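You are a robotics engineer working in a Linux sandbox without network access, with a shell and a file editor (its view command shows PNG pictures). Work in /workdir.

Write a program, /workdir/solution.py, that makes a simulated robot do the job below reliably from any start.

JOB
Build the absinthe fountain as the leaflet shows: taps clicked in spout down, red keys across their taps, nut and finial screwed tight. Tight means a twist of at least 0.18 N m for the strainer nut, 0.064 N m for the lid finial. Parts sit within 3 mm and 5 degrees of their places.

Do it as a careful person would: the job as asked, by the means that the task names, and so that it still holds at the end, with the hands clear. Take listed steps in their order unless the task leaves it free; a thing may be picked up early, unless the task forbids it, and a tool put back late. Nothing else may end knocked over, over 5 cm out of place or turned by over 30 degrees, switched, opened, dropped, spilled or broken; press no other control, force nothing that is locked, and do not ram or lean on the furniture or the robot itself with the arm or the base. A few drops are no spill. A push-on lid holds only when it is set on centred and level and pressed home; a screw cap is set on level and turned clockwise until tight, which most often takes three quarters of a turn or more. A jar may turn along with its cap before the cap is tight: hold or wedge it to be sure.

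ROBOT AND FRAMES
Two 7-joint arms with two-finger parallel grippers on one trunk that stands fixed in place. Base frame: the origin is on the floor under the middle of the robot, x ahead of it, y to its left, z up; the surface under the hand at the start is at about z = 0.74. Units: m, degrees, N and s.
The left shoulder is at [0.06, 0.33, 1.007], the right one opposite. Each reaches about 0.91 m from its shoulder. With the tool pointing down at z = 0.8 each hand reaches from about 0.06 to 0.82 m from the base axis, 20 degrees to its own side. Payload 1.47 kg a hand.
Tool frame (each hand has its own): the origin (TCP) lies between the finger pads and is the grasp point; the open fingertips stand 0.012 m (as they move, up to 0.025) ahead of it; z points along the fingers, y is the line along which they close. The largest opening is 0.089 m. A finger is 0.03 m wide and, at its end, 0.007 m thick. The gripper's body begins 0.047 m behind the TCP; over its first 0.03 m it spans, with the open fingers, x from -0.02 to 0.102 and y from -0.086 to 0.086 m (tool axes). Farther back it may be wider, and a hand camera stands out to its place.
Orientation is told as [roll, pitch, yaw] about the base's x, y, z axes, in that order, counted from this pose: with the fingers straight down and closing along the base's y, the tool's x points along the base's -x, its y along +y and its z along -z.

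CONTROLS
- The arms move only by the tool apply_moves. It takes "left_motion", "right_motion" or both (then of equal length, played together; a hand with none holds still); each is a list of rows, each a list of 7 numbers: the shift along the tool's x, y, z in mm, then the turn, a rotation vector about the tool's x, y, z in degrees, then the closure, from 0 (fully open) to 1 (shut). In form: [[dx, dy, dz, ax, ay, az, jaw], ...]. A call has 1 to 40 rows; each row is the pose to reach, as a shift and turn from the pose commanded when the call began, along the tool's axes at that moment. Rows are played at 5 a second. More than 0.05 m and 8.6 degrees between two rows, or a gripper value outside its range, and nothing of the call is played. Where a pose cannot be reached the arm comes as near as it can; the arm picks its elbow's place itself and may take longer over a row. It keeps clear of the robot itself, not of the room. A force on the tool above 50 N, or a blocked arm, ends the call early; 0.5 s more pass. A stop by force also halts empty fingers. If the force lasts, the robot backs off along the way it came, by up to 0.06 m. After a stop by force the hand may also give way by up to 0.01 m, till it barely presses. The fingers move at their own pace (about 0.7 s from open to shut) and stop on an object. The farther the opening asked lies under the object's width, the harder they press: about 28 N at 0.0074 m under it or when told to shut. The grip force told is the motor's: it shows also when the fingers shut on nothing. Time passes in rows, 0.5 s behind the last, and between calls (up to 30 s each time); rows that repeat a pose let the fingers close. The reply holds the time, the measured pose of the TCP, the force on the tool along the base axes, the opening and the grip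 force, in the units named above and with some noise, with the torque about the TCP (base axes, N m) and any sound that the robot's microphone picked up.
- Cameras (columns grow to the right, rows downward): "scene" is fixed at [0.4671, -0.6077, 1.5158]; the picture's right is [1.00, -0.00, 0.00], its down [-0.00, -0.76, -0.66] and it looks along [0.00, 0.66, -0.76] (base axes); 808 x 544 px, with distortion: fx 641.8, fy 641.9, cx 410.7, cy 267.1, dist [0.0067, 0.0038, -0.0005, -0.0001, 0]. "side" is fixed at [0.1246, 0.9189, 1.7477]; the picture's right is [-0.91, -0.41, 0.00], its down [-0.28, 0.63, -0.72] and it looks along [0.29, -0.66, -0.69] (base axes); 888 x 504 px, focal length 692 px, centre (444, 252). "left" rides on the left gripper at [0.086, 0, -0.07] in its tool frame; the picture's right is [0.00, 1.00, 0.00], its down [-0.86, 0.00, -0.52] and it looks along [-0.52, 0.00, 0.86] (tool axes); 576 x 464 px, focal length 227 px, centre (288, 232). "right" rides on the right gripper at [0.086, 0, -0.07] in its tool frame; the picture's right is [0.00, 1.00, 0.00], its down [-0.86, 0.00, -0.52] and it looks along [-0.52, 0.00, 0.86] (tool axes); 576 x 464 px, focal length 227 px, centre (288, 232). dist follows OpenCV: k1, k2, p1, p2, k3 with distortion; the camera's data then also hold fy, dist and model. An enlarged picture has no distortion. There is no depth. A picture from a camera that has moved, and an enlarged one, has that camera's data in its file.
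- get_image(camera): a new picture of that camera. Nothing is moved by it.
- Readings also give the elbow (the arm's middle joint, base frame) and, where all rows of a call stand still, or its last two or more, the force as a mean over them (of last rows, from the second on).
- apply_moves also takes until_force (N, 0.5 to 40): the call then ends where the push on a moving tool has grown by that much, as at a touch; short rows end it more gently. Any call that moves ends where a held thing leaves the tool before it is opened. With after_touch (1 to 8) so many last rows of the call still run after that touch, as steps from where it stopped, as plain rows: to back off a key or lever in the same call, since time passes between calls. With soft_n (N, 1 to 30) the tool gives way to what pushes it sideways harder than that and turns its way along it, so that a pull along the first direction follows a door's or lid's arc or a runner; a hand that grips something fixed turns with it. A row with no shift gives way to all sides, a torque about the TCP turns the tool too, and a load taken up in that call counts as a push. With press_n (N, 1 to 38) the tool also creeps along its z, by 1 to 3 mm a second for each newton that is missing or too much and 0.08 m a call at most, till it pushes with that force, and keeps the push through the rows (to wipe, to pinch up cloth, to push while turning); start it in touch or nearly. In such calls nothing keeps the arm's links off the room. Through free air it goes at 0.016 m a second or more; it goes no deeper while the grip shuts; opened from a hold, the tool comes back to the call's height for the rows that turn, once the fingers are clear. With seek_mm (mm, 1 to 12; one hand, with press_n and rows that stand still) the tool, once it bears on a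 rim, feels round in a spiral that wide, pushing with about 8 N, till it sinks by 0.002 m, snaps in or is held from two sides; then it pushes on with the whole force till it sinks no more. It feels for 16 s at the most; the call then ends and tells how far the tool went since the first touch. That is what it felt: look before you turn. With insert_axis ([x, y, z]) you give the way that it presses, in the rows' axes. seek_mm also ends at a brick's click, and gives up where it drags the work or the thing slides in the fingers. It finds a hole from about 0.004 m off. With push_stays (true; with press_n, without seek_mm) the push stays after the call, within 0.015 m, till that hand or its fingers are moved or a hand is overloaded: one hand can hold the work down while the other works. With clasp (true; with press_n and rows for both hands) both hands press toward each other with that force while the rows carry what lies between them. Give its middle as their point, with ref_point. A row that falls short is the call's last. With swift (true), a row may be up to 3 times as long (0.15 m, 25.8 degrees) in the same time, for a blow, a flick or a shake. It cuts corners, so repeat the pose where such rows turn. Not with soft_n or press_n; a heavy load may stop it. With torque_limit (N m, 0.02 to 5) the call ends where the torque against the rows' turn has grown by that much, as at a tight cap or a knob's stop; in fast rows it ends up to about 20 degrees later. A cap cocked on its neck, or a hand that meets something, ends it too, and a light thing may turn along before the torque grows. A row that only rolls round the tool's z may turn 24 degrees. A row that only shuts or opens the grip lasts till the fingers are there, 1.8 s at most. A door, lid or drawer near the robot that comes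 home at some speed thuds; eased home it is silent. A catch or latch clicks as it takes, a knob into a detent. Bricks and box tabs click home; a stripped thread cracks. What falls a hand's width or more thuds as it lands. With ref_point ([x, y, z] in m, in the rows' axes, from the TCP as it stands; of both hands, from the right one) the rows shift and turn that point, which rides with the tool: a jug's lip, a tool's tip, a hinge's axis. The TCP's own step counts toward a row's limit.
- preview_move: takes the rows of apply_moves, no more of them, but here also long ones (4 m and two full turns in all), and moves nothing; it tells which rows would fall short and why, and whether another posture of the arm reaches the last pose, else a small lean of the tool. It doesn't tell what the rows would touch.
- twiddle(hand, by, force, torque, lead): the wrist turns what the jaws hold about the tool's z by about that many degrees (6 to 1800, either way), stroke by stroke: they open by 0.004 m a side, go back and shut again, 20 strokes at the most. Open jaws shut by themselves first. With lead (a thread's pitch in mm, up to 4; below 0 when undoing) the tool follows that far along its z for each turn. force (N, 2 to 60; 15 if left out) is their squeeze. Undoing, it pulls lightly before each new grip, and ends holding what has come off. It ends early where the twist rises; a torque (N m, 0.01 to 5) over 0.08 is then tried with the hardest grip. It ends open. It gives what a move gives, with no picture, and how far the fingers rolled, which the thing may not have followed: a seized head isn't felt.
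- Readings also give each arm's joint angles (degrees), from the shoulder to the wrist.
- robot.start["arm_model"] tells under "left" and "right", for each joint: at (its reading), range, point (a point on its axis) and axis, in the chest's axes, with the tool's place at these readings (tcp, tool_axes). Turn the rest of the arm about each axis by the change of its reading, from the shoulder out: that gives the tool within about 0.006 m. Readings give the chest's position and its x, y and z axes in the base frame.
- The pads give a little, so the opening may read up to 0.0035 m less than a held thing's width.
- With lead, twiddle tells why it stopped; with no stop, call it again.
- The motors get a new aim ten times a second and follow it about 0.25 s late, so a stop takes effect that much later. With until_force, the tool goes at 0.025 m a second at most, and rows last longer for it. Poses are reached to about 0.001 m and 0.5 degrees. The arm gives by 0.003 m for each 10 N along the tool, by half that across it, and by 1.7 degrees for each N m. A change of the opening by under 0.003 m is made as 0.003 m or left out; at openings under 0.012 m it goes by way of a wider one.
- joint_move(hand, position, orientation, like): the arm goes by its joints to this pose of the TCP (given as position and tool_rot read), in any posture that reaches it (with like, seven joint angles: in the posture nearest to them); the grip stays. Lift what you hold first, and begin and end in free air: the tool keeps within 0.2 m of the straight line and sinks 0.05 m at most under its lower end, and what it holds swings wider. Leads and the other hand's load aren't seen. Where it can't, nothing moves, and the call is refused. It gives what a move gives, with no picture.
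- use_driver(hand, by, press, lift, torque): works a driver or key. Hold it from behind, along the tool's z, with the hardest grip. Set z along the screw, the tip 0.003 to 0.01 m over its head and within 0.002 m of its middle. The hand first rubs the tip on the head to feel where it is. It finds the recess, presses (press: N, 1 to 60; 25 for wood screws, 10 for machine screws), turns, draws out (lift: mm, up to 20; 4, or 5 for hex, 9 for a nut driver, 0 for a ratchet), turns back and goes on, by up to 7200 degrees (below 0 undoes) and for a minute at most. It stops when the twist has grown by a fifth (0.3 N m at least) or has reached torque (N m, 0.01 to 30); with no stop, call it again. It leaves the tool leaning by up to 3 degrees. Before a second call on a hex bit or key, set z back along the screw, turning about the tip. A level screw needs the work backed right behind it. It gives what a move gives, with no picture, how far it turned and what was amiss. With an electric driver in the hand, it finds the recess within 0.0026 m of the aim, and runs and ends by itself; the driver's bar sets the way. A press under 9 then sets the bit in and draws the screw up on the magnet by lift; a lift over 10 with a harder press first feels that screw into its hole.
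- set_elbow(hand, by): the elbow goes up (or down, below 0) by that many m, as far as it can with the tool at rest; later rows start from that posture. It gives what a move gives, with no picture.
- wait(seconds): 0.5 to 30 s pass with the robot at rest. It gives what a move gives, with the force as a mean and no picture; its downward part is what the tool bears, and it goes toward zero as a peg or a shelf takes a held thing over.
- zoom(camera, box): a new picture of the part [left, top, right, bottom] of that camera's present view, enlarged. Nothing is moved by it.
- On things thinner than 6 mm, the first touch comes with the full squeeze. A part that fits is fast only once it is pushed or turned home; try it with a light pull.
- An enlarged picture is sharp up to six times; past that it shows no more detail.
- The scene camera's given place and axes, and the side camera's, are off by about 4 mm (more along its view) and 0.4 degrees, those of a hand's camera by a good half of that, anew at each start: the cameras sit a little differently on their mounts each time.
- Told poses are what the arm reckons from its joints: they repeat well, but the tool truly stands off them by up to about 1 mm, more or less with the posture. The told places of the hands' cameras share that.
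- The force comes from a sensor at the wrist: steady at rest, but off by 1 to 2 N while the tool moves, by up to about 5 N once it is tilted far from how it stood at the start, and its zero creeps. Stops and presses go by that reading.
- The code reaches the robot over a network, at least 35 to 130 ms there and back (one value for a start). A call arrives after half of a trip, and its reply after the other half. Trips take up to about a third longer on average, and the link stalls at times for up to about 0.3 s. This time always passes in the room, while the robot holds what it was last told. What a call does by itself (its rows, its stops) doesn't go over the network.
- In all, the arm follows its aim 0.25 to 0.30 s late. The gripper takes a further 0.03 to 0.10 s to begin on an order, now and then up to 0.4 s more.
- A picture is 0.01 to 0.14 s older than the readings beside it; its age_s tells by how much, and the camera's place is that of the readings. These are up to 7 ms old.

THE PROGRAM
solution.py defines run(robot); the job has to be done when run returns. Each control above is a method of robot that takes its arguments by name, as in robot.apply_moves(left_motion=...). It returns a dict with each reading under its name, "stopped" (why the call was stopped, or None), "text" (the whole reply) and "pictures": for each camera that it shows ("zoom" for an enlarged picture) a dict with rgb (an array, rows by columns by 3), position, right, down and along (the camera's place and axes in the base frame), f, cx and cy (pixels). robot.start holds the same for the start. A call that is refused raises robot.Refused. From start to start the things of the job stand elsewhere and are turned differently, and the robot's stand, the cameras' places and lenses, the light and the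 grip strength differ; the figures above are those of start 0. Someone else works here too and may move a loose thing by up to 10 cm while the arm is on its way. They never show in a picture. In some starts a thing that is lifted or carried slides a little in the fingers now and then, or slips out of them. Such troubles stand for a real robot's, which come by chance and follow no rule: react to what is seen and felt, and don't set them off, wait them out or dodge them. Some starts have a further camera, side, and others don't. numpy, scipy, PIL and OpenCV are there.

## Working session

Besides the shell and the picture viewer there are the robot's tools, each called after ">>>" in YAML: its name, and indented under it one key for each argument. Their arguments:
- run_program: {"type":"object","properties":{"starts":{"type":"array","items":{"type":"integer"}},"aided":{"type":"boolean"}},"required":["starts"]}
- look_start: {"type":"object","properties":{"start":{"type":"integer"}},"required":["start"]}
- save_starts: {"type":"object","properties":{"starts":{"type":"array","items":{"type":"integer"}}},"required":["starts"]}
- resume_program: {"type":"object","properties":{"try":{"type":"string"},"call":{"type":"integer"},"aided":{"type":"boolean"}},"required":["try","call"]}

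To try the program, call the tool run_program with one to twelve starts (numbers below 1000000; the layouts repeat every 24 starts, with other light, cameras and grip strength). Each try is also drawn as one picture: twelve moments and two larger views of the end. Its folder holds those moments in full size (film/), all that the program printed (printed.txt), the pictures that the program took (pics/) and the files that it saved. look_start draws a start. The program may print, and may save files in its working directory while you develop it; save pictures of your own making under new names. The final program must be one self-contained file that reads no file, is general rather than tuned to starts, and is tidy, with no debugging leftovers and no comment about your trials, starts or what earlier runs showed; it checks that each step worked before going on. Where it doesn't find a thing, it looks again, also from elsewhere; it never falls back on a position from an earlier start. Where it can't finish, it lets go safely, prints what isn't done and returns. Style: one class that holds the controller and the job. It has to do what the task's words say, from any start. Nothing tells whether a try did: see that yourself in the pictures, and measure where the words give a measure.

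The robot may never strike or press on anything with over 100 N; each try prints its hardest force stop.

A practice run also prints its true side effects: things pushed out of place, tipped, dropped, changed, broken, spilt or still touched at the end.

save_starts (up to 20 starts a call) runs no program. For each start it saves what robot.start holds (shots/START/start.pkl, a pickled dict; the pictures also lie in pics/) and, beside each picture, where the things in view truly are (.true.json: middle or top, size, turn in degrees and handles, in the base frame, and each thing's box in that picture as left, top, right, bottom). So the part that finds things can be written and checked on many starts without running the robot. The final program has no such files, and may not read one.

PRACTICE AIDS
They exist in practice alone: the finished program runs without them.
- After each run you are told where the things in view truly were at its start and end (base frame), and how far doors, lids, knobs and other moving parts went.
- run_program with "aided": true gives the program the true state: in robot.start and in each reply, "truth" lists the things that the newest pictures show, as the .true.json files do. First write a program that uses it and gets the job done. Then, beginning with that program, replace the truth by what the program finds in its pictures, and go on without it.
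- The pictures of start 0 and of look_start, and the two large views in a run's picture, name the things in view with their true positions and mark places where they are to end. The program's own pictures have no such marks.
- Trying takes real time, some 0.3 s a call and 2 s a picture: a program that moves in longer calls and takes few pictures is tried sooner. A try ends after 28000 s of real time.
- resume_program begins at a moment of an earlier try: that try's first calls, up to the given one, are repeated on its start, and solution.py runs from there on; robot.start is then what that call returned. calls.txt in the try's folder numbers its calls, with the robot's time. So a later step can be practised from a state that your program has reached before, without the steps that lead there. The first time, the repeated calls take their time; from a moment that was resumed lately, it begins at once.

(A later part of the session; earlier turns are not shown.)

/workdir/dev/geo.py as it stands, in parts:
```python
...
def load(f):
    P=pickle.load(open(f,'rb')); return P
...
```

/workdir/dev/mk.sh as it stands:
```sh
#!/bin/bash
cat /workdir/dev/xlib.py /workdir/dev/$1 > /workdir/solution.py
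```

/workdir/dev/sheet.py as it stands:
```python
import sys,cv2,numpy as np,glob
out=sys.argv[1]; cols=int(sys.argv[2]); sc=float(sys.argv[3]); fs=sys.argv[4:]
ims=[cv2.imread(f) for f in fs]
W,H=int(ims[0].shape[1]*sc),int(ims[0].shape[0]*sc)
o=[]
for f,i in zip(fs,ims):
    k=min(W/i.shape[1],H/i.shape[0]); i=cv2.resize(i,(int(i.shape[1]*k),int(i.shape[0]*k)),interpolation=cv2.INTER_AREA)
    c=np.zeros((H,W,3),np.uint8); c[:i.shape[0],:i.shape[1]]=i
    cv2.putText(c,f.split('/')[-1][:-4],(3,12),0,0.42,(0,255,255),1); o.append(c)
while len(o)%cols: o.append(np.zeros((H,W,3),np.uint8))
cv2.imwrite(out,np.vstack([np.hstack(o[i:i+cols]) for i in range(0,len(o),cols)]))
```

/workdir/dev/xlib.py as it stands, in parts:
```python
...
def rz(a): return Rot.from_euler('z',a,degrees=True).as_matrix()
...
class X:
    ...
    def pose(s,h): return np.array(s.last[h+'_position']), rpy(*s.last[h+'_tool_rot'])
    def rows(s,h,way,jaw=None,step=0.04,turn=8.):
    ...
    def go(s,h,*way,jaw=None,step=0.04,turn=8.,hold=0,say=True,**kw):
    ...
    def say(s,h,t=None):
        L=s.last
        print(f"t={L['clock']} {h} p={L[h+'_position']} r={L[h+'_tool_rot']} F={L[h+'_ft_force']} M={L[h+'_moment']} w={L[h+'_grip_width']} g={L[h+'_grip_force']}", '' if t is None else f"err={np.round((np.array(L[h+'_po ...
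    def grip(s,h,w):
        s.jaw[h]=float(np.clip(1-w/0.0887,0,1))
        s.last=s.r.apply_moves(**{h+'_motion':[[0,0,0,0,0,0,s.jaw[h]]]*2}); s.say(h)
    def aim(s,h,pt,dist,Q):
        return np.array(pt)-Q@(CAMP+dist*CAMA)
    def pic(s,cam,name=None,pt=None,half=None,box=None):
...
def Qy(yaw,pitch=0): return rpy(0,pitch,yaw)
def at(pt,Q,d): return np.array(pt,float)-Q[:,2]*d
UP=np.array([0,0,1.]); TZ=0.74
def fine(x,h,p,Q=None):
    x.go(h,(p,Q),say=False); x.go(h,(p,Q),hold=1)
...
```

>>> resume_program:
  try: "019_start0"
  call: 150

```text
start 0: the program ran to its end; ended at 232 s after 19 calls; force stops 0; side effects: af nut is still touched; picture: runs/020_start0/film.png
truly, at the start (base frame, m): stem sleeve middle [0.747, 0.102, 0.79], turned -127.0 degrees; tap hub middle [0.734, -0.205, 0.755], turned 86.0 degrees; tap key middle [0.484, -0.231, 0.756], turned -24.0 degrees; tap key middle [0.375, -0.135, 0.756], turned 171.0 degrees; tap key middle [0.716, 0.025, 0.756], turned 16.0 degrees; tap key middle [0.496, 0.023, 0.756], turned -84.0 degrees; bowl seal middle [0.542, -0.246, 0.744], turned -179.0 degrees; fountain bowl middle [0.7, 0.233, 0.782], turned -132.0 degrees; fountain lid middle [0.547, 0.33, 0.765], turned 90.0 degrees; drip tap middle [0.418, 0.281, 0.761], turned -84.0 degrees; drip tap middle [0.424, 0.229, 0.761], turned -84.0 degrees; drip tap middle [0.429, 0.177, 0.761], turned -84.0 degrees; drip tap middle [0.434, 0.126, 0.761], turned -84.0 degrees; strainer nut middle [0.523, -0.067, 0.752], turned -173.0 degrees; lid finial middle [0.653, -0.169, 0.751], turned 165.0 degrees; tap holder middle [0.432, 0.204, 0.748], turned -84.0 degrees
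truly, at the end (base frame, m): stem sleeve middle [0.607, 0.038, 0.83], turned -127.0 degrees; tap hub middle [0.608, 0.039, 0.895], turned 93.0 degrees; tap key middle [0.598, -0.185, 0.747], turned -157.0 degrees; tap key middle [0.375, -0.135, 0.756], turned 171.0 degrees; tap key middle [0.716, 0.025, 0.756], turned 16.0 degrees; tap key middle [0.496, 0.023, 0.756], turned -84.0 degrees; bowl seal middle [0.608, 0.039, 0.914], turned -178.0 degrees; fountain bowl middle [0.608, 0.04, 0.961], turned -133.0 degrees; fountain lid middle [0.547, 0.33, 0.765], turned 90.0 degrees; drip tap middle [0.418, 0.281, 0.761], turned -84.0 degrees; drip tap middle [0.424, 0.229, 0.761], turned -84.0 degrees; drip tap middle [0.429, 0.177, 0.761], turned -84.0 degrees; drip tap middle [0.549, 0.035, 0.889], turned -87.0 degrees; strainer nut middle [0.5, -0.301, 0.836], turned 122.0 degrees; lid finial middle [0.653, -0.169, 0.751], turned 166.0 degrees; long baffle middle [0.635, -0.436, 0.774], turned -180.0 degrees
t=206.4 left p=[0.6072, 0.089, 1.0224] r=[0.0, -0.2, 0.0] F=[-0.2, -0.4, -2.8] M=[0.16, 0.0, 0.01] w=0.0055 g=26.6 err=[-0.8  0.5 -0.6]  
t=210.2 left p=[0.6079, 0.0889, 0.9985] r=[-0.2, -0.3, 0.0] F=[0.0, -0.8, -0.9] M=[0.1, 0.07, 0.01] w=0.0055 g=27.6 err=[-0.1  0.4 10.5] stopped in row 16 (left hand): the force on the tool changed by as muc 
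t=211.6 left p=[0.6082, 0.0879, 0.998] r=[-0.2, -0.2, 0.0] F=[0.0, -0.6, 0.3] M=[0.08, 0.03, 0.01] w=0.0299 g=0.1   
t=212.9 left p=[0.6086, 0.0894, 1.083] r=[0.1, 0.1, -0.1] F=[-0.3, -0.4, 0.0] M=[0.05, -0.03, 0.0] w=0.0299 g=0.1 err=[ 0.6  0.9 -0. ]  
t=215.4 left p=[0.4482, 0.2989, 1.1001] r=[0.0, -0.3, 0.1] F=[0.1, -0.4, -0.3] M=[0.04, 0.02, 0.01] w=0.0299 g=0.0 err=[-1.8 -1.1  0.1]  
t=220.1 right p=[0.4996, -0.1501, 0.9003] r=[0.1, 0.0, 0.0] F=[0.0, 0.1, -0.2] M=[-0.01, 0.0, 0.0] w=0.0603 g=0.0 err=[-0.4 -0.1  0.3]  
t=221.5 right p=[0.4998, -0.1503, 0.9003] r=[0.1, 0.0, -0.1] F=[0.1, 0.1, -0.1] M=[0.0, 0.01, 0.01] w=0.0452 g=0.0   
t=224.0 right p=[0.5241, -0.0914, 0.7655] r=[-0.2, 0.1, 2.1] F=[-0.2, -0.1, 0.0] M=[0.03, -0.02, 0.0] w=0.0452 g=0.1 err=[ 0.1 -0.4  0. ]  
t=225.6 right p=[0.5235, -0.0912, 0.7662] r=[0.3, -0.1, 1.9] F=[-0.8, 0.3, 2.7] M=[0.04, -0.06, 0.01] w=0.022 g=27.7   
t=227.4 right p=[0.5238, -0.0903, 0.8507] r=[-0.3, 0.0, 1.9] F=[-0.1, 0.1, -0.5] M=[0.01, -0.01, 0.0] w=0.0215 g=27.7 err=[-0.2  0.7 -1.3]  
t=232.1 right p=[0.5008, -0.3003, 0.8502] r=[0.0, 0.2, -149.8] F=[0.0, 0.1, -0.5] M=[0.0, -0.01, 0.0] w=0.0215 g=27.7 err=[ 0.8 -0.3  0.2]
```

```bash
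cd /workdir; d=runs/020_start0; python dev/sheet.py tmp/a.png 3 0.7 $d/x_b?.png $d/x_n?.png; tail -3 $d/calls.txt
```

```text
167 227.4 s apply_moves
168 232.1 s apply_moves
169 232.2 s get_image
```

View /workdir/tmp/a.png

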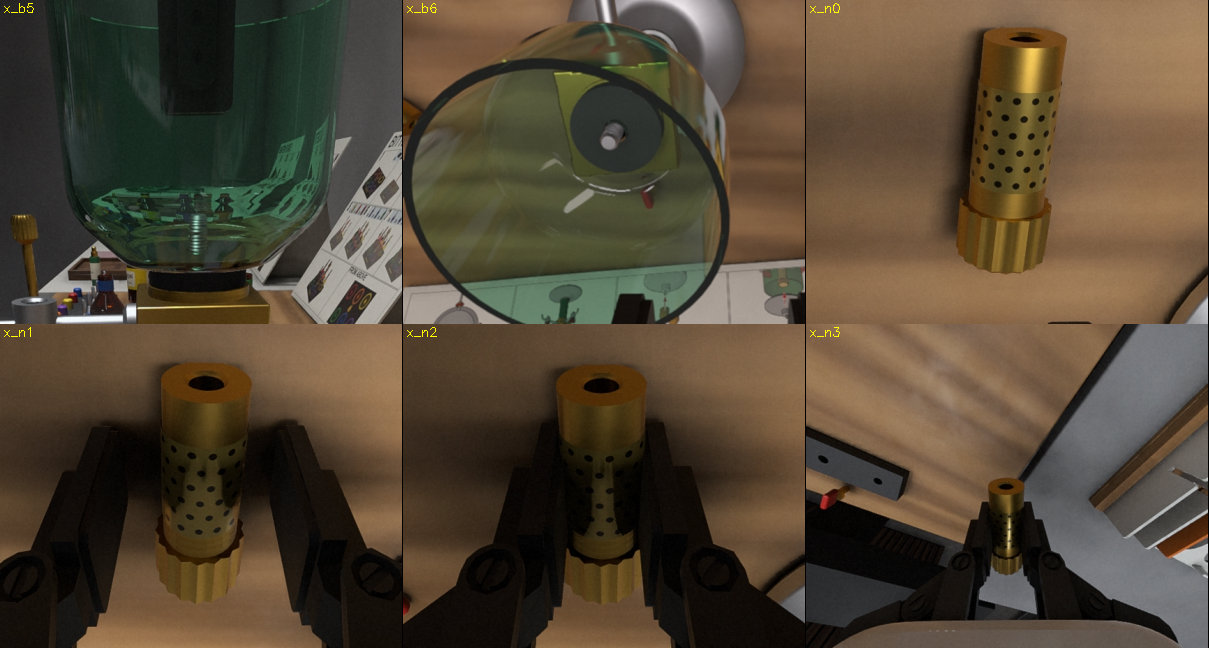

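```bash
cd /workdir; cat > dev/e16.py <<'E'
def run(robot):
    x=X(robot); F=np.array([0.608,0.039,0.74]); x.jaw={'left':0.66,'right':1}
    N=np.array([0.56,-0.28,0.752]); Q=Qy(-180); 
    x.go('right',(N+UP*0.05,Q)); x.go('right',(N+UP*0.0135,Q),step=0.004); x.grip('right',0.045); x.go('right',(N+UP*0.1,Q))
    x.go('right',(N+UP*0.1,Qy(-90)),(N+UP*0.1,Qy(0,-25)))
    x.pic('right','n0',N,0.06)
    Q=Qy(0,-25); H=N+[-0.018,0,0.0005]; g=at(H,Q,0.004)+UP*0.0135
    fine(x,'right',g,Q); x.pic('right','n1',N,0.06); x.grip('right',0); x.pic('right','n2',N,0.06)
    x.go('right',(g+UP*0.08,Q),step=0.02)
    Q2=Qy(0,65); rel=Q.T@(g-(N+[0.034,0,0]))
    S=np.array([0.45,-0.25,0.74])
    print(rel, Q2@rel)
    # same pitch, with the wrist on the robot's side
    Q2=Qy(-180,65)
    x.go('right',(S+UP*0.12,Qy(-60,30)),(S+UP*0.12,Qy(-120,60)),(S+Q2@rel+UP*0.03,Qy(-150,65)))
    Q2=Qy(-150,65); x.go('right',(S+Q2@rel+UP*0.006,Q2))
    x.go('right',(S+Q2@rel-UP*0.006,Q2),step=0.002,until_force=3); x.pic('right','n3',S+UP*0.03,0.06)
    x.grip('right',0.045); p,_=x.pose('right'); x.go('right',(p+UP*0.06,Q2),(S+UP*0.15,Qy(-150,0))); x.pic('right','n4',S+UP*0.03,0.06)
E
dev/mk.sh e16.py
```

```text
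(no output)
```

>>> resume_program:
  try: "020_start0"
  call: 168

```text
start 0: the program ran to its end; ended at 263 s after 19 calls; force stops 0; side effects: none; picture: runs/021_start0/film.png
truly, at the start (base frame, m): stem sleeve middle [0.747, 0.102, 0.79], turned -127.0 degrees; tap hub middle [0.734, -0.205, 0.755], turned 86.0 degrees; tap key middle [0.484, -0.231, 0.756], turned -24.0 degrees; tap key middle [0.375, -0.135, 0.756], turned 171.0 degrees; tap key middle [0.716, 0.025, 0.756], turned 16.0 degrees; tap key middle [0.496, 0.023, 0.756], turned -84.0 degrees; bowl seal middle [0.542, -0.246, 0.744], turned -179.0 degrees; fountain bowl middle [0.7, 0.233, 0.782], turned -132.0 degrees; fountain lid middle [0.547, 0.33, 0.765], turned 90.0 degrees; drip tap middle [0.418, 0.281, 0.761], turned -84.0 degrees; drip tap middle [0.424, 0.229, 0.761], turned -84.0 degrees; drip tap middle [0.429, 0.177, 0.761], turned -84.0 degrees; drip tap middle [0.434, 0.126, 0.761], turned -84.0 degrees; strainer nut middle [0.523, -0.067, 0.752], turned -173.0 degrees; lid finial middle [0.653, -0.169, 0.751], turned 165.0 degrees; tap holder middle [0.432, 0.204, 0.748], turned -84.0 degrees
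truly, at the end (base frame, m): stem sleeve middle [0.607, 0.038, 0.83], turned -127.0 degrees; tap hub middle [0.608, 0.039, 0.895], turned 93.0 degrees; tap key middle [0.598, -0.185, 0.747], turned -157.0 degrees; tap key middle [0.375, -0.135, 0.756], turned 171.0 degrees; tap key middle [0.716, 0.025, 0.756], turned 16.0 degrees; tap key middle [0.496, 0.023, 0.756], turned -84.0 degrees; bowl seal middle [0.608, 0.039, 0.914], turned -178.0 degrees; fountain bowl middle [0.608, 0.04, 0.961], turned -133.0 degrees; fountain lid middle [0.547, 0.33, 0.765], turned 90.0 degrees; drip tap middle [0.418, 0.281, 0.761], turned -84.0 degrees; drip tap middle [0.424, 0.229, 0.761], turned -84.0 degrees; drip tap middle [0.429, 0.177, 0.761], turned -84.0 degrees; drip tap middle [0.549, 0.035, 0.889], turned -87.0 degrees; strainer nut middle [0.49, -0.16, 0.752], turned 55.0 degrees; lid finial middle [0.653, -0.169, 0.751], turned 166.0 degrees; key holder middle [0.42, -0.095, 0.748], turned -90.0 degrees
t=233.4 right p=[0.5599, -0.2802, 0.8017] r=[-0.1, 0.0, -179.9] F=[0.2, 0.1, 0.2] M=[0.0, 0.01, 0.0] w=0.0 g=15.6 err=[-0.1 -0.2 -0.3]  
t=236.0 right p=[0.56, -0.2796, 0.7656] r=[-0.1, 0.0, -179.8] F=[-0.2, 0.2, 0.3] M=[-0.01, -0.04, 0.01] w=0.0 g=15.8 err=[0.  0.4 0.1]  
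t=237.5 right p=[0.5599, -0.2796, 0.7656] r=[-0.1, 0.0, 179.7] F=[-0.2, 0.1, 0.2] M=[0.0, -0.02, 0.0] w=0.0444 g=0.1   
t=238.8 right p=[0.5596, -0.2798, 0.8521] r=[0.3, 0.1, -179.8] F=[0.0, 0.0, 0.0] M=[0.01, -0.01, 0.0] w=0.0444 g=0.0 err=[-0.4  0.2  0.1]  
t=244.2 right p=[0.5599, -0.2804, 0.8524] r=[0.1, -24.9, 0.0] F=[-0.2, 0.3, -0.1] M=[-0.03, -0.04, -0.03] w=0.0444 g=0.2 err=[-0.1 -0.4  0.4]  
t=246.7 right p=[0.5397, -0.2802, 0.7694] r=[0.1, -24.9, -0.2] F=[-0.3, -0.1, 0.1] M=[0.03, -0.03, 0.01] w=0.0444 g=0.1 err=[-0.6 -0.2 -0.2]  
t=248.4 right p=[0.5393, -0.2805, 0.7693] r=[0.1, -24.9, 0.3] F=[-0.3, 0.2, -0.1] M=[-0.02, -0.05, -0.02] w=0.0 g=22.0   
t=250.2 right p=[0.5397, -0.2799, 0.8499] r=[0.1, -25.1, -0.3] F=[-0.2, 0.0, -0.2] M=[0.02, -0.04, 0.0] w=0.0 g=22.0 err=[-0.6  0.1  0.3]  
[ 0.04121135  0.         -0.03866446] [0.01762523 0.         0.05369047]
t=255.6 right p=[0.4322, -0.2495, 0.8227] r=[0.7, 65.1, -149.1] F=[-0.1, 0.1, -0.1] M=[0.01, 0.01, -0.01] w=0.0 g=22.2 err=[-0.2  0.5 -1. ]  
t=256.4 right p=[0.4357, -0.2595, 0.8001] r=[0.1, 64.7, -150.1] F=[0.1, -0.2, -0.2] M=[0.02, 0.03, 0.03] w=0.0 g=22.2 err=[ 1.  -0.7  0.4]  
t=258.5 right p=[0.435, -0.2585, 0.7879] r=[-0.3, 65.4, -150.5] F=[-0.2, 0.2, -0.2] M=[0.01, 0.0, -0.02] w=0.0 g=22.0 err=[0.3 0.3 0.2]  
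t=260.1 right p=[0.4348, -0.2584, 0.7878] r=[-0.3, 65.4, -150.5] F=[-0.2, 0.1, -0.2] M=[0.01, -0.01, -0.03] w=0.0447 g=0.2   
t=263.1 right p=[0.4498, -0.2503, 0.8901] r=[0.0, -0.4, -150.0] F=[-0.2, 0.2, 0.0] M=[-0.01, -0.03, 0.01] w=0.0447 g=0.0 err=[-0.2 -0.3  0.1]
```

```bash
cd /workdir; d=runs/021_start0; python dev/sheet.py tmp/a.png 5 0.6 $d/x_n?.png; tail -3 $d/calls.txt
```

```text
185 260.1 s apply_moves
186 263.1 s apply_moves
187 263.2 s zoom
```

View /workdir/tmp/a.png

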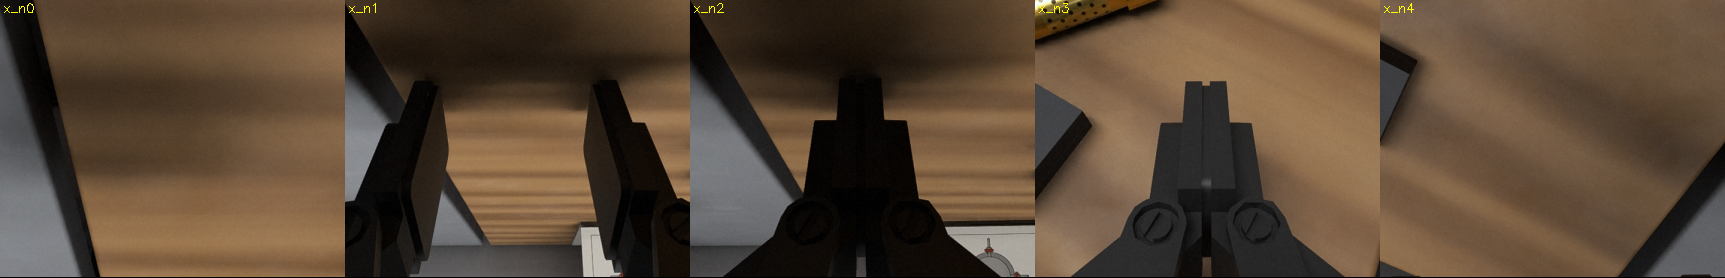

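```bash
cd /workdir; d=runs/021_start0; sed -n '160,172p' $d/calls.txt; ls $d/film; cat $d/printed.txt | head -3
```

```text
160 220.2 s zoom
161 221.5 s apply_moves
162 223.0 s apply_moves
163 224.0 s apply_moves
164 224.1 s zoom
165 225.6 s apply_moves
166 225.7 s zoom
167 227.4 s apply_moves
168 229.5 s apply_moves
169 233.4 s apply_moves
170 236.0 s apply_moves
171 237.5 s apply_moves
172 238.8 s apply_moves
00_200s.png
01_212s.png
02_212s.png
03_223s.png
04_223s.png
05_236s.png
06_236s.png
07_249s.png
08_249s.png
09_263s.png
10_263s.png
11_263s.png
t=233.4 right p=[0.5599, -0.2802, 0.8017] r=[-0.1, 0.0, -179.9] F=[0.2, 0.1, 0.2] M=[0.0, 0.01, 0.0] w=0.0 g=15.6 err=[-0.1 -0.2 -0.3]  
t=236.0 right p=[0.56, -0.2796, 0.7656] r=[-0.1, 0.0, -179.8] F=[-0.2, 0.2, 0.3] M=[-0.01, -0.04, 0.01] w=0.0 g=15.8 err=[0.  0.4 0.1]  
t=237.5 right p=[0.5599, -0.2796, 0.7656] r=[-0.1, 0.0, 179.7] F=[-0.2, 0.1, 0.2] M=[0.0, -0.02, 0.0] w=0.0444 g=0.1   
```

View /workdir/runs/021_start0/film.png

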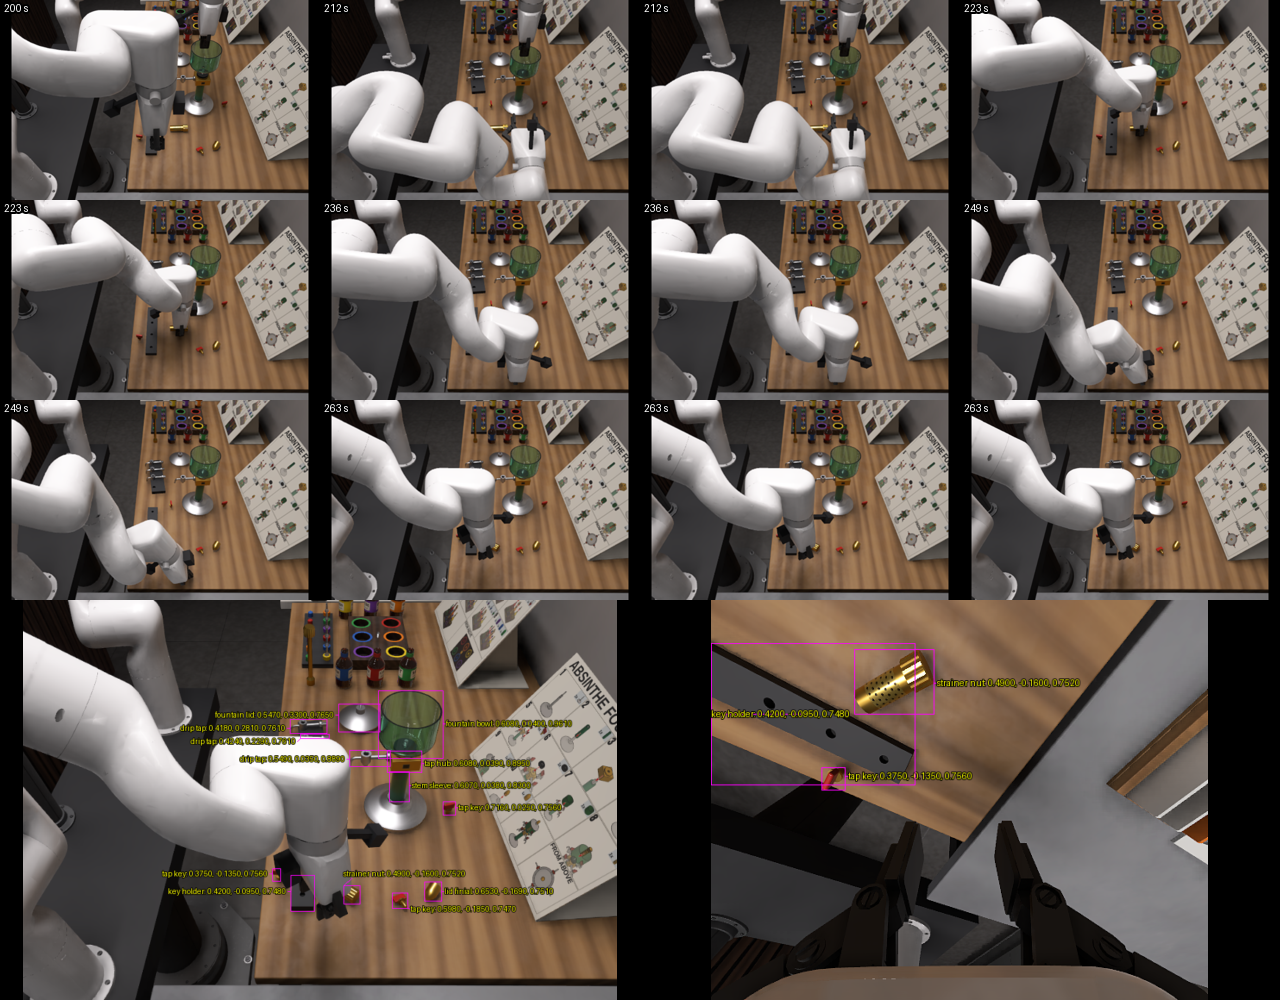

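```bash
cd /workdir; cat > dev/e17.py <<'E'
def run(robot):
    x=X(robot); F=np.array([0.608,0.039,0.74]); x.jaw={'left':0.66,'right':0.5}
    N=np.array([0.49,-0.16,0.752]); Q=Qy(-150)
    P=x.pic('right','n0',N,0.07)
    im=P['rgb'].astype(float); hsv=cv2.cvtColor(P['rgb'],cv2.COLOR_RGB2HSV)
    m=(hsv[...,1]>170)&(hsv[...,0]>15)&(hsv[...,0]<30)
    v,u=np.nonzero(m); d=np.array(P['along'])+np.outer(u-P['cx'],P['right'])/P['f']+np.outer(v-P['cy'],P['down'])/P['f']
    X3=np.array(P['position'])+d*((0.752-P['position'][2])/d[:,2])[:,None]
    X3=X3[np.linalg.norm(X3-N,axis=1)<0.05]
    w,V=np.linalg.eigh(np.cov(X3[:,:2].T)); print(X3.mean(0),V[:,1],np.degrees(np.arctan2(V[1,1],V[0,1])))
E
dev/mk.sh e17.py
```

```text
(no output)
```

>>> resume_program:
  try: "021_start0"
  call: 187

```text
start 0: the program ran to its end; ended at 265 s after 1 calls; force stops 0; side effects: none; picture: runs/022_start0/film.png
truly, at the start (base frame, m): stem sleeve middle [0.747, 0.102, 0.79], turned -127.0 degrees; tap hub middle [0.734, -0.205, 0.755], turned 86.0 degrees; tap key middle [0.484, -0.231, 0.756], turned -24.0 degrees; tap key middle [0.375, -0.135, 0.756], turned 171.0 degrees; tap key middle [0.716, 0.025, 0.756], turned 16.0 degrees; tap key middle [0.496, 0.023, 0.756], turned -84.0 degrees; bowl seal middle [0.542, -0.246, 0.744], turned -179.0 degrees; fountain bowl middle [0.7, 0.233, 0.782], turned -132.0 degrees; fountain lid middle [0.547, 0.33, 0.765], turned 90.0 degrees; drip tap middle [0.418, 0.281, 0.761], turned -84.0 degrees; drip tap middle [0.424, 0.229, 0.761], turned -84.0 degrees; drip tap middle [0.429, 0.177, 0.761], turned -84.0 degrees; drip tap middle [0.434, 0.126, 0.761], turned -84.0 degrees; strainer nut middle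 [0.523, -0.067, 0.752], turned -173.0 degrees; lid finial middle [0.653, -0.169, 0.751], turned 165.0 degrees; tap holder middle [0.432, 0.204, 0.748], turned -84.0 degrees
truly, at the end (base frame, m): stem sleeve middle [0.607, 0.038, 0.83], turned -127.0 degrees; tap hub middle [0.608, 0.039, 0.895], turned 93.0 degrees; tap key middle [0.598, -0.185, 0.747], turned -157.0 degrees; tap key middle [0.375, -0.135, 0.756], turned 171.0 degrees; tap key middle [0.716, 0.025, 0.756], turned 16.0 degrees; tap key middle [0.496, 0.023, 0.756], turned -84.0 degrees; fountain bowl middle [0.608, 0.04, 0.961], turned -133.0 degrees; fountain lid middle [0.547, 0.33, 0.765], turned 90.0 degrees; drip tap middle [0.418, 0.281, 0.761], turned -84.0 degrees; drip tap middle [0.424, 0.229, 0.761], turned -84.0 degrees; drip tap middle [0.429, 0.177, 0.761], turned -84.0 degrees; drip tap middle [0.549, 0.035, 0.889], turned -87.0 degrees; strainer nut middle [0.483, -0.245, 0.774], turned -128.0 degrees; lid finial middle [0.653, -0.169, 0.751], turned 166.0 degrees; key holder middle [0.42, -0.095, 0.748], turned -90.0 degrees; long baffle middle [0.635, -0.436, 0.774], turned -180.0 degrees
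[ 0.47993471 -0.19301088  0.752     ] [0.3042358  0.95259675] 72.28780623855019
```

View /workdir/runs/022_start0/x_n0.png

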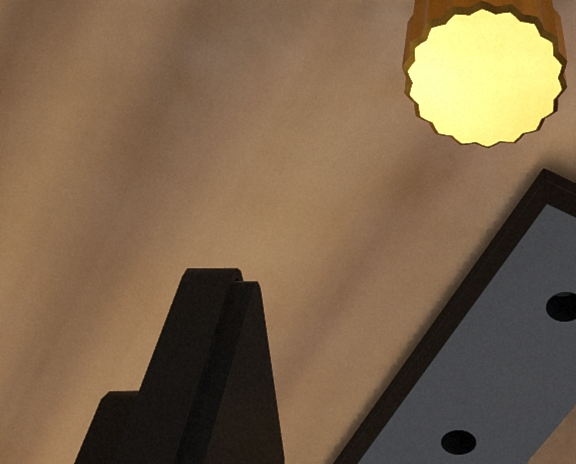

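```bash
cd /workdir; d=runs/022_start0; sed -n '166,190p' $d/calls.txt | tr '\n' ';'; ls $d/film $d/pics | tr '\n' ' '
```

```text
166 225.7 s zoom;167 227.4 s apply_moves;168 232.1 s apply_moves;169 235.9 s apply_moves;170 238.6 s apply_moves;171 240.0 s apply_moves;172 241.3 s apply_moves;173 246.7 s apply_moves;174 246.8 s zoom;175 248.1 s apply_moves;176 249.2 s apply_moves;177 249.5 s zoom;178 250.8 s apply_moves;179 250.8 s zoom;180 252.5 s apply_moves;181 257.8 s apply_moves;182 258.6 s apply_moves;183 260.3 s apply_moves;184 260.4 s zoom;185 261.7 s apply_moves;186 264.7 s apply_moves;187 264.8 s zoom;188 264.9 s zoom;runs/022_start0/film: 00_227s.png 01_227s.png 02_240s.png 03_240s.png 04_240s.png 05_240s.png 06_258s.png 07_258s.png 08_258s.png 09_258s.png 10_265s.png 11_265s.png  runs/022_start0/pics: 232_zoom.json 232_zoom.png 233_zoom.json 233_zoom.png 
```

View /workdir/runs/022_start0/film.png

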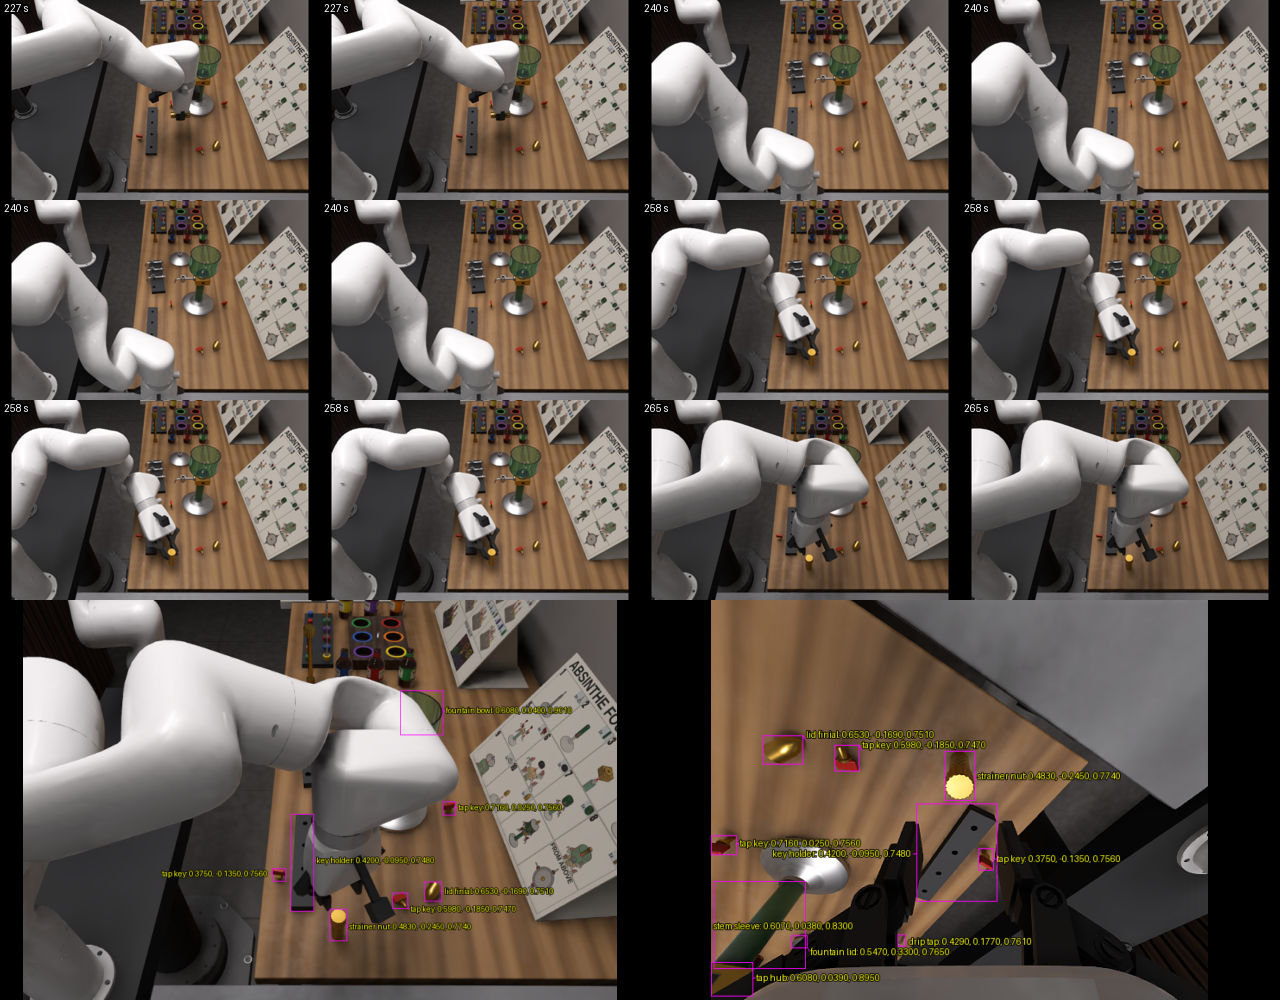

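```bash
cd /workdir; cat >> dev/xlib.py <<'E'
def stroke(x,h,C,deg,lead=0,step=8.,**kw):
    p0,Q0=x.pose(h); n=int(math.ceil(abs(deg)/step)); rows=[]
    for i in range(1,n+1):
        R=rz(deg*i/n); p=C+R@(p0-C)+UP*lead*deg*i/n/360; Q=R@Q0
        rows.append([float(v) for v in list(Q0.T@(p-p0)*1000)+list(Rot.from_matrix(Q0.T@Q).as_rotvec(degrees=True))+[x.jaw[h]]])
    x.last=x.r.apply_moves(**{h+'_motion':rows+[rows[-1]]*2},**kw); x.say(h)
E
cat > dev/e18.py <<'E'
def run(robot):
    x=X(robot); F=np.array([0.608,0.039,0.74]); x.jaw={'left':0.66,'right':0.5}
    print([t for t in robot.start.get('truth',[]) if 'nut' in t['name']])
    N=np.array([0.483,-0.245,0.74]); Q=Qy(-146,20)
    off=at(UP*(0.068-0.008),Q,0.012)
    x.go('right',(N+off+UP*0.06,Q)); fine(x,'right',N+off,Q); x.grip('right',0); x.pic('right','n0',N+UP*0.04,0.06)
    x.go('right',(N+off+UP*0.275,Q),step=0.03); x.go('right',(F+off+UP*0.275,Q)); fine(x,'right',F+off+UP*0.2,Q); x.pic('right','n1',F+UP*0.2,0.04)
    Ql=Qy(110,60); x.go('left',([0.45,0.3,1.1],Qy(60,40)),(x.aim('left',F+UP*0.21,0.25,Ql),Ql)); x.pic('left','n2',F+UP*0.22,0.07)
    x.go('right',(F+off+UP*0.175,Q),step=0.002,until_force=4); print('tip',x.pose('right')[0]-off-F); x.pic('left','n3',F+UP*0.22,0.07)
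E
dev/mk.sh e18.py
```

```text
(no output)
```

>>> resume_program:
  try: "021_start0"
  call: 187

```text
start 0: the program crashed; ended at 285 s after 14 calls; force stops 0; side effects: af nut is still touched; picture: runs/023_start0/film.png
truly, at the start (base frame, m): stem sleeve middle [0.747, 0.102, 0.79], turned -127.0 degrees; tap hub middle [0.734, -0.205, 0.755], turned 86.0 degrees; tap key middle [0.484, -0.231, 0.756], turned -24.0 degrees; tap key middle [0.375, -0.135, 0.756], turned 171.0 degrees; tap key middle [0.716, 0.025, 0.756], turned 16.0 degrees; tap key middle [0.496, 0.023, 0.756], turned -84.0 degrees; bowl seal middle [0.542, -0.246, 0.744], turned -179.0 degrees; fountain bowl middle [0.7, 0.233, 0.782], turned -132.0 degrees; fountain lid middle [0.547, 0.33, 0.765], turned 90.0 degrees; drip tap middle [0.418, 0.281, 0.761], turned -84.0 degrees; drip tap middle [0.424, 0.229, 0.761], turned -84.0 degrees; drip tap middle [0.429, 0.177, 0.761], turned -84.0 degrees; drip tap middle [0.434, 0.126, 0.761], turned -84.0 degrees; strainer nut middle [0.523, -0.067, 0.752], turned -173.0 degrees; lid finial middle [0.653, -0.169, 0.751], turned 165.0 degrees; tap holder middle [0.432, 0.204, 0.748], turned -84.0 degrees
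truly, at the end (base frame, m): stem sleeve middle [0.607, 0.038, 0.83], turned -127.0 degrees; tap hub middle [0.608, 0.039, 0.895], turned 93.0 degrees; tap key middle [0.598, -0.185, 0.747], turned -157.0 degrees; tap key middle [0.375, -0.135, 0.756], turned 171.0 degrees; tap key middle [0.716, 0.025, 0.756], turned 16.0 degrees; tap key middle [0.496, 0.023, 0.756], turned -84.0 degrees; bowl seal middle [0.608, 0.039, 0.914], turned -178.0 degrees; fountain bowl middle [0.608, 0.04, 0.961], turned -133.0 degrees; fountain lid middle [0.547, 0.33, 0.765], turned 90.0 degrees; drip tap middle [0.418, 0.281, 0.761], turned -84.0 degrees; drip tap middle [0.424, 0.229, 0.761], turned -84.0 degrees; drip tap middle [0.429, 0.177, 0.761], turned -84.0 degrees; drip tap middle [0.549, 0.035, 0.889], turned -87.0 degrees; strainer nut middle [0.571, -0.038, 1.031], turned -128.0 degrees; lid finial middle [0.653, -0.169, 0.751], turned 166.0 degrees; fountain foot middle [0.608, 0.039, 0.837], turned -85.0 degrees
[]
t=267.9 right p=[0.4792, -0.2479, 0.8709] r=[-0.3, 19.7, -146.0] F=[-0.2, 0.1, 0.0] M=[-0.01, -0.01, -0.01] w=0.0455 g=0.1 err=[-0.4 -0.6 -0.4]  
t=270.0 right p=[0.4794, -0.2481, 0.8114] r=[0.5, 19.9, -145.9] F=[0.0, -0.1, -0.2] M=[0.02, 0.0, 0.0] w=0.0455 g=0.1 err=[-0.2 -0.8  0.1]  
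t=271.5 right p=[0.4796, -0.2482, 0.8115] r=[0.6, 19.9, -145.9] F=[-0.1, 0.1, -0.1] M=[0.0, 0.0, -0.01] w=0.0261 g=27.9   
t=274.3 right p=[0.4807, -0.249, 1.0868] r=[-0.4, 19.7, -146.3] F=[0.0, -0.1, -0.8] M=[0.03, 0.01, 0.0] w=0.0261 g=27.8 err=[ 1.1 -1.7  0.5]  
t=276.6 right p=[0.5622, -0.0601, 1.0865] r=[-0.1, 20.3, -146.0] F=[0.0, 0.0, -0.8] M=[0.01, 0.01, 0.0] w=0.0261 g=27.9 err=[-42.4 -96.8   0.2]  
t=278.3 right p=[0.5648, -0.0501, 1.0792] r=[0.2, 20.8, -145.9] F=[-0.1, 0.1, -0.7] M=[0.01, 0.0, -0.01] w=0.0261 g=28.5 err=[-39.8 -86.8  67.9]  
t=282.5 left p=[0.5727, 0.1359, 1.0594] r=[0.2, 59.9, 110.4] F=[0.7, -0.7, -2.1] M=[-0.2, -0.03, -0.03] w=0.0299 g=0.1 err=[-0.   0.  -0.1]  
Traceback (most recent call last):
  File "solution.py", line 86, in run
    x.go('right',(F+off+UP*0.175,Q),step=0.002,until_force=4); print('tip',x.pose('right')[0]-off-F); x.pic('left','n3',F+UP*0.22,0.07)
    ~~~~^^^^^^^^^^^^^^^^^^^^^^^^^^^^^^^^^^^^^^^^^^^^^^^^^^^^^
  File "solution.py", line 33, in go
    s.last=s.r.apply_moves(**{h+'_motion':[[float(v) for v in r] for r in m]},**kw)
           ~~~~~~~~~~~~~~~^^^^^^^^^^^^^^^^^^^^^^^^^^^^^^^^^^^^^^^^^^^^^^^^^^^^^^^^^
Refused: row 1 steps farther than a row can; nothing moved
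```

```bash
cd /workdir; d=runs/023_start0; python dev/sheet.py tmp/a.png 4 0.7 $d/x_n?.png; tail -3 $d/calls.txt
```

```text
198 282.5 s apply_moves
199 282.6 s zoom
200 284.9 s apply_moves
```

View /workdir/tmp/a.png

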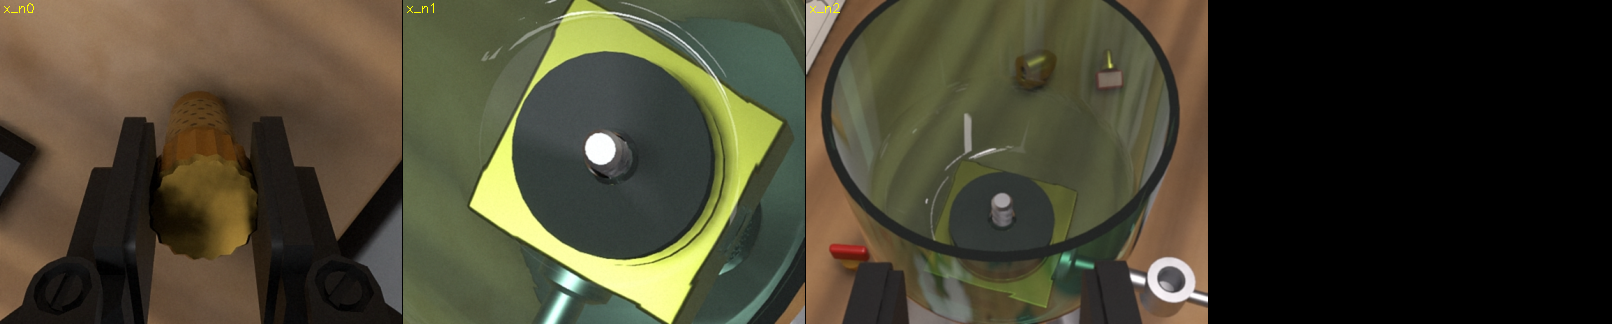

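```bash
cd /workdir; cat > dev/e19.py <<'E'
def run(robot):
    x=X(robot); F=np.array([0.608,0.039,0.74]); x.jaw={'left':0.66,'right':1}
    print(x.last['right_joint angles'],x.last['right_elbow'],x.last['left_position'])
    p,Q=x.pose('right'); t=np.array([0.6046,0.0367,1.0865])
    r=robot.preview_move(right_motion=[list(Q.T@(t-p)*1000)+[0,0,0,1]])
    print(r['text'])
E
dev/mk.sh e19.py; python - <<'E'
import pickle
S=pickle.load(open('/workdir/shots/0/start.pkl','rb'))
import json
for h in('left','right'):
    print(h); M=S['arm_model'][h]
    for k,v in M.items():
        if isinstance(v,list) and isinstance(v[0],dict):
            for j in v: print('  ',j)
        else: print('  ',k,v)
E
```

```text
left
   at [38.82, -17.96, -15.24, 124.22, -4.85, 73.23, -154.32]
   range [[-175.0, 175.0], [-116.0, 118.0], [-175.0, 175.0], [-3.0, 181.0], [-175.0, 175.0], [-95.0, 178.0], [-175.0, 175.0]]
   point [[0.06, 0.33, 0.0], [0.06, 0.33, 0.0], [-0.0104, 0.3866, 0.2787], [0.0358, 0.3672, 0.2943], [0.3542, 0.2212, 0.2693], [0.3542, 0.2212, 0.2693], [0.4226, 0.1883, 0.1723]]
   axis [[0.0, 0.0, -1.0], [0.6269, 0.7791, 0.0], [0.2403, -0.1933, -0.9513], [0.4101, 0.9085, -0.081], [-0.8627, 0.4152, 0.2889], [0.4336, 0.9011, -0.0002], [0.0004, 0.0, 1.0]]
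   slides [False, False, False, False, False, False, False]
   tcp [0.4226, 0.1883, 0.0225]
   tool_axes [[-1.0, 0.0003, 0.0004], [0.0003, 1.0, 0.0], [-0.0004, 0.0, -1.0]]
right
   at [81.59, -30.2, -47.69, 119.77, -22.07, 82.17, -138.8]
   range [[-175.0, 175.0], [-116.0, 118.0], [-175.0, 175.0], [-3.0, 181.0], [-175.0, 175.0], [-95.0, 178.0], [-175.0, 175.0]]
   point [[0.06, -0.33, 0.0], [0.06, -0.33, 0.0], [0.0384, -0.4758, 0.2532], [0.0813, -0.4512, 0.271], [0.3631, -0.2432, 0.2958], [0.3631, -0.2432, 0.2958], [0.4204, -0.1931, 0.1989]]
   axis [[0.0, 0.0, 1.0], [-0.9892, 0.1462, 0.0], [-0.0736, -0.4975, 0.8643], [-0.5724, 0.7308, 0.372], [0.7454, 0.6527, -0.1353], [-0.6588, 0.7523, -0.0004], [0.001, 0.0003, -1.0]]
   slides [False, False, False, False, False, False, False]
   tcp [0.4205, -0.193, 0.0491]
   tool_axes [[-1.0, -0.0002, -0.001], [-0.0002, 1.0, 0.0003], [0.001, 0.0003, -1.0]]
```

>>> resume_program:
  try: "023_start0"
  call: 194

```text
start 0: the program ran to its end; ended at 277 s after 1 calls; force stops 0; side effects: af nut is still touched; picture: runs/024_start0/film.png
truly, at the start (base frame, m): stem sleeve middle [0.747, 0.102, 0.79], turned -127.0 degrees; tap hub middle [0.734, -0.205, 0.755], turned 86.0 degrees; tap key middle [0.484, -0.231, 0.756], turned -24.0 degrees; tap key middle [0.375, -0.135, 0.756], turned 171.0 degrees; tap key middle [0.716, 0.025, 0.756], turned 16.0 degrees; tap key middle [0.496, 0.023, 0.756], turned -84.0 degrees; bowl seal middle [0.542, -0.246, 0.744], turned -179.0 degrees; fountain bowl middle [0.7, 0.233, 0.782], turned -132.0 degrees; fountain lid middle [0.547, 0.33, 0.765], turned 90.0 degrees; drip tap middle [0.418, 0.281, 0.761], turned -84.0 degrees; drip tap middle [0.424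, 0.229, 0.761], turned -84.0 degrees; drip tap middle [0.429, 0.177, 0.761], turned -84.0 degrees; drip tap middle [0.434, 0.126, 0.761], turned -84.0 degrees; strainer nut middle [0.523, -0.067, 0.752], turned -173.0 degrees; lid finial middle [0.653, -0.169, 0.751], turned 165.0 degrees; tap holder middle [0.432, 0.204, 0.748], turned -84.0 degrees
truly, at the end (base frame, m): stem sleeve middle [0.607, 0.038, 0.83], turned -127.0 degrees; tap hub middle [0.608, 0.039, 0.895], turned 93.0 degrees; tap key middle [0.598, -0.185, 0.747], turned -157.0 degrees; tap key middle [0.375, -0.135, 0.756], turned 171.0 degrees; tap key middle [0.716, 0.025, 0.756], turned 16.0 degrees; tap key middle [0.496, 0.023, 0.756], turned -84.0 degrees; fountain bowl middle [0.608, 0.04, 0.961], turned -133.0 degrees; fountain lid middle [0.547, 0.33, 0.765], turned 90.0 degrees; drip tap middle [0.418, 0.281, 0.761], turned -84.0 degrees; drip tap middle [0.424, 0.229, 0.761], turned -84.0 degrees; drip tap middle [0.429, 0.177, 0.761], turned -84.0 degrees; drip tap middle [0.549, 0.035, 0.889], turned -87.0 degrees; strainer nut middle [0.566, -0.057, 1.049], turned -128.0 degrees; lid finial middle [0.653, -0.169, 0.751], turned 166.0 degrees; carrying post middle [0.42, 0.485, 0.825], turned 90.0 degrees; fountain foot middle [0.608, 0.039, 0.837], turned -85.0 degrees
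[14.3, 54.5, 75.9, 28.7, 116.1, -94.5, -169.9] [0.2861, -0.22, 1.167] [0.4485, 0.2983, 1.1003]
right hand would fall short: row 1 (row 1: joint 6 at its end (1 is at the shoulder); short by 0.105 m and 0.0 degrees; another posture of the arm reaches the last pose)
```

```bash
cd /workdir; python - <<'E'
import pickle, numpy as np
from scipy.spatial.transform import Rotation as Rot
np.set_printoptions(precision=4,suppress=True)
for s in (0,5):
  S=pickle.load(open(f'/workdir/shots/{s}/start.pkl','rb'))
  for h in('left','right'):
    M=S['arm_model'][h]; P=np.array(M['point']);A=np.array(M['axis']);T=np.eye(4)
    print(s,h)
    for i in range(7):
        p=T[:3,:3]@P[i]+T[:3,3]; a=T[:3,:3]@A[i]; print(i+1,p,a)
        R=Rot.from_rotvec(-np.radians(M['at'][i])*A[i]).as_matrix(); E=np.eye(4);E[:3,:3]=R;E[:3,3]=P[i]-R@P[i]; T=T@E
    print(T[:3,:3]@M['tcp']+T[:3,3], (T[:3,:3]@np.array(M['tool_axes']).T).T.ravel())
E
python dev/sheet.py tmp/a.png 5 0.62 $(for s in 0 1 2 3 4 5 6 7 8 9 10 11 12 13; do ls shots/$s/pics/*right.png; done)
```

```text
0 left
1 [0.06 0.33 0.  ] [ 0.  0. -1.]
2 [0.06 0.33 0.  ] [0. 1. 0.]
3 [0.06  0.33  0.293] [ 0.  0. -1.]
4 [0.1125 0.33   0.293 ] [0.0001 1.0001 0.0001]
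5 [0.0349 0.33   0.6355] [ 0.0002  0.0001 -1.0001]
6 [0.0349 0.33   0.6355] [0.0003 1.     0.0001]
7 [-0.041   0.33    0.7324] [ 0.0002  0.     -1.    ]
[-0.041   0.33    0.8822] [-1.      0.0002 -0.0002 -0.0002 -1.     -0.     -0.0002 -0.      1.    ]
0 right
1 [ 0.06 -0.33  0.  ] [0. 0. 1.]
2 [ 0.06 -0.33  0.  ] [-0.      0.9999  0.    ]
3 [ 0.06   -0.3299  0.293 ] [0.0001 0.0001 1.    ]
4 [ 0.1125 -0.3299  0.293 ] [0.0001 1.     0.    ]
5 [ 0.035  -0.33    0.6354] [ 0. -0.  1.]
6 [ 0.035  -0.33    0.6354] [0.0002 1.     0.    ]
7 [-0.041  -0.33    0.7324] [ 0.     -0.0001  1.    ]
[-0.041  -0.33    0.8822] [-1.      0.0002  0.     -0.0002 -1.     -0.0001  0.     -0.0001  1.    ]
5 left
1 [0.06 0.33 0.  ] [ 0.  0. -1.]
2 [0.06 0.33 0.  ] [-0.0001  1.      0.    ]
3 [0.06  0.33  0.293] [-0.0001 -0.0001 -1.    ]
4 [0.1125 0.33   0.293 ] [-0.  1. -0.]
5 [0.0351 0.33   0.6355] [ 0. -0. -1.]
6 [0.0351 0.33   0.6355] [-0.0001  1.     -0.0001]
7 [-0.0409  0.33    0.7325] [ 0.     -0.0001 -1.    ]
[-0.041   0.33    0.8823] [-1.     -0.0001 -0.      0.0001 -1.      0.0001 -0.      0.0001  1.    ]
5 right
1 [ 0.06 -0.33  0.  ] [0. 0. 1.]
2 [ 0.06 -0.33  0.  ] [-0.  1.  0.]
3 [ 0.06  -0.33   0.293] [ 0. -0.  1.]
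4 [ 0.1125 -0.33    0.293 ] [ 0.0001  1.     -0.0001]
5 [ 0.035  -0.3299  0.6355] [-0.      0.0001  1.    ]
6 [ 0.035  -0.3299  0.6355] [ 0.0001  1.     -0.0001]
7 [-0.041  -0.3299  0.7325] [-0.  0.  1.]
[-0.041  -0.3299  0.8823] [-1.      0.0001 -0.     -0.0001 -1.      0.     -0.      0.      1.    ]
```

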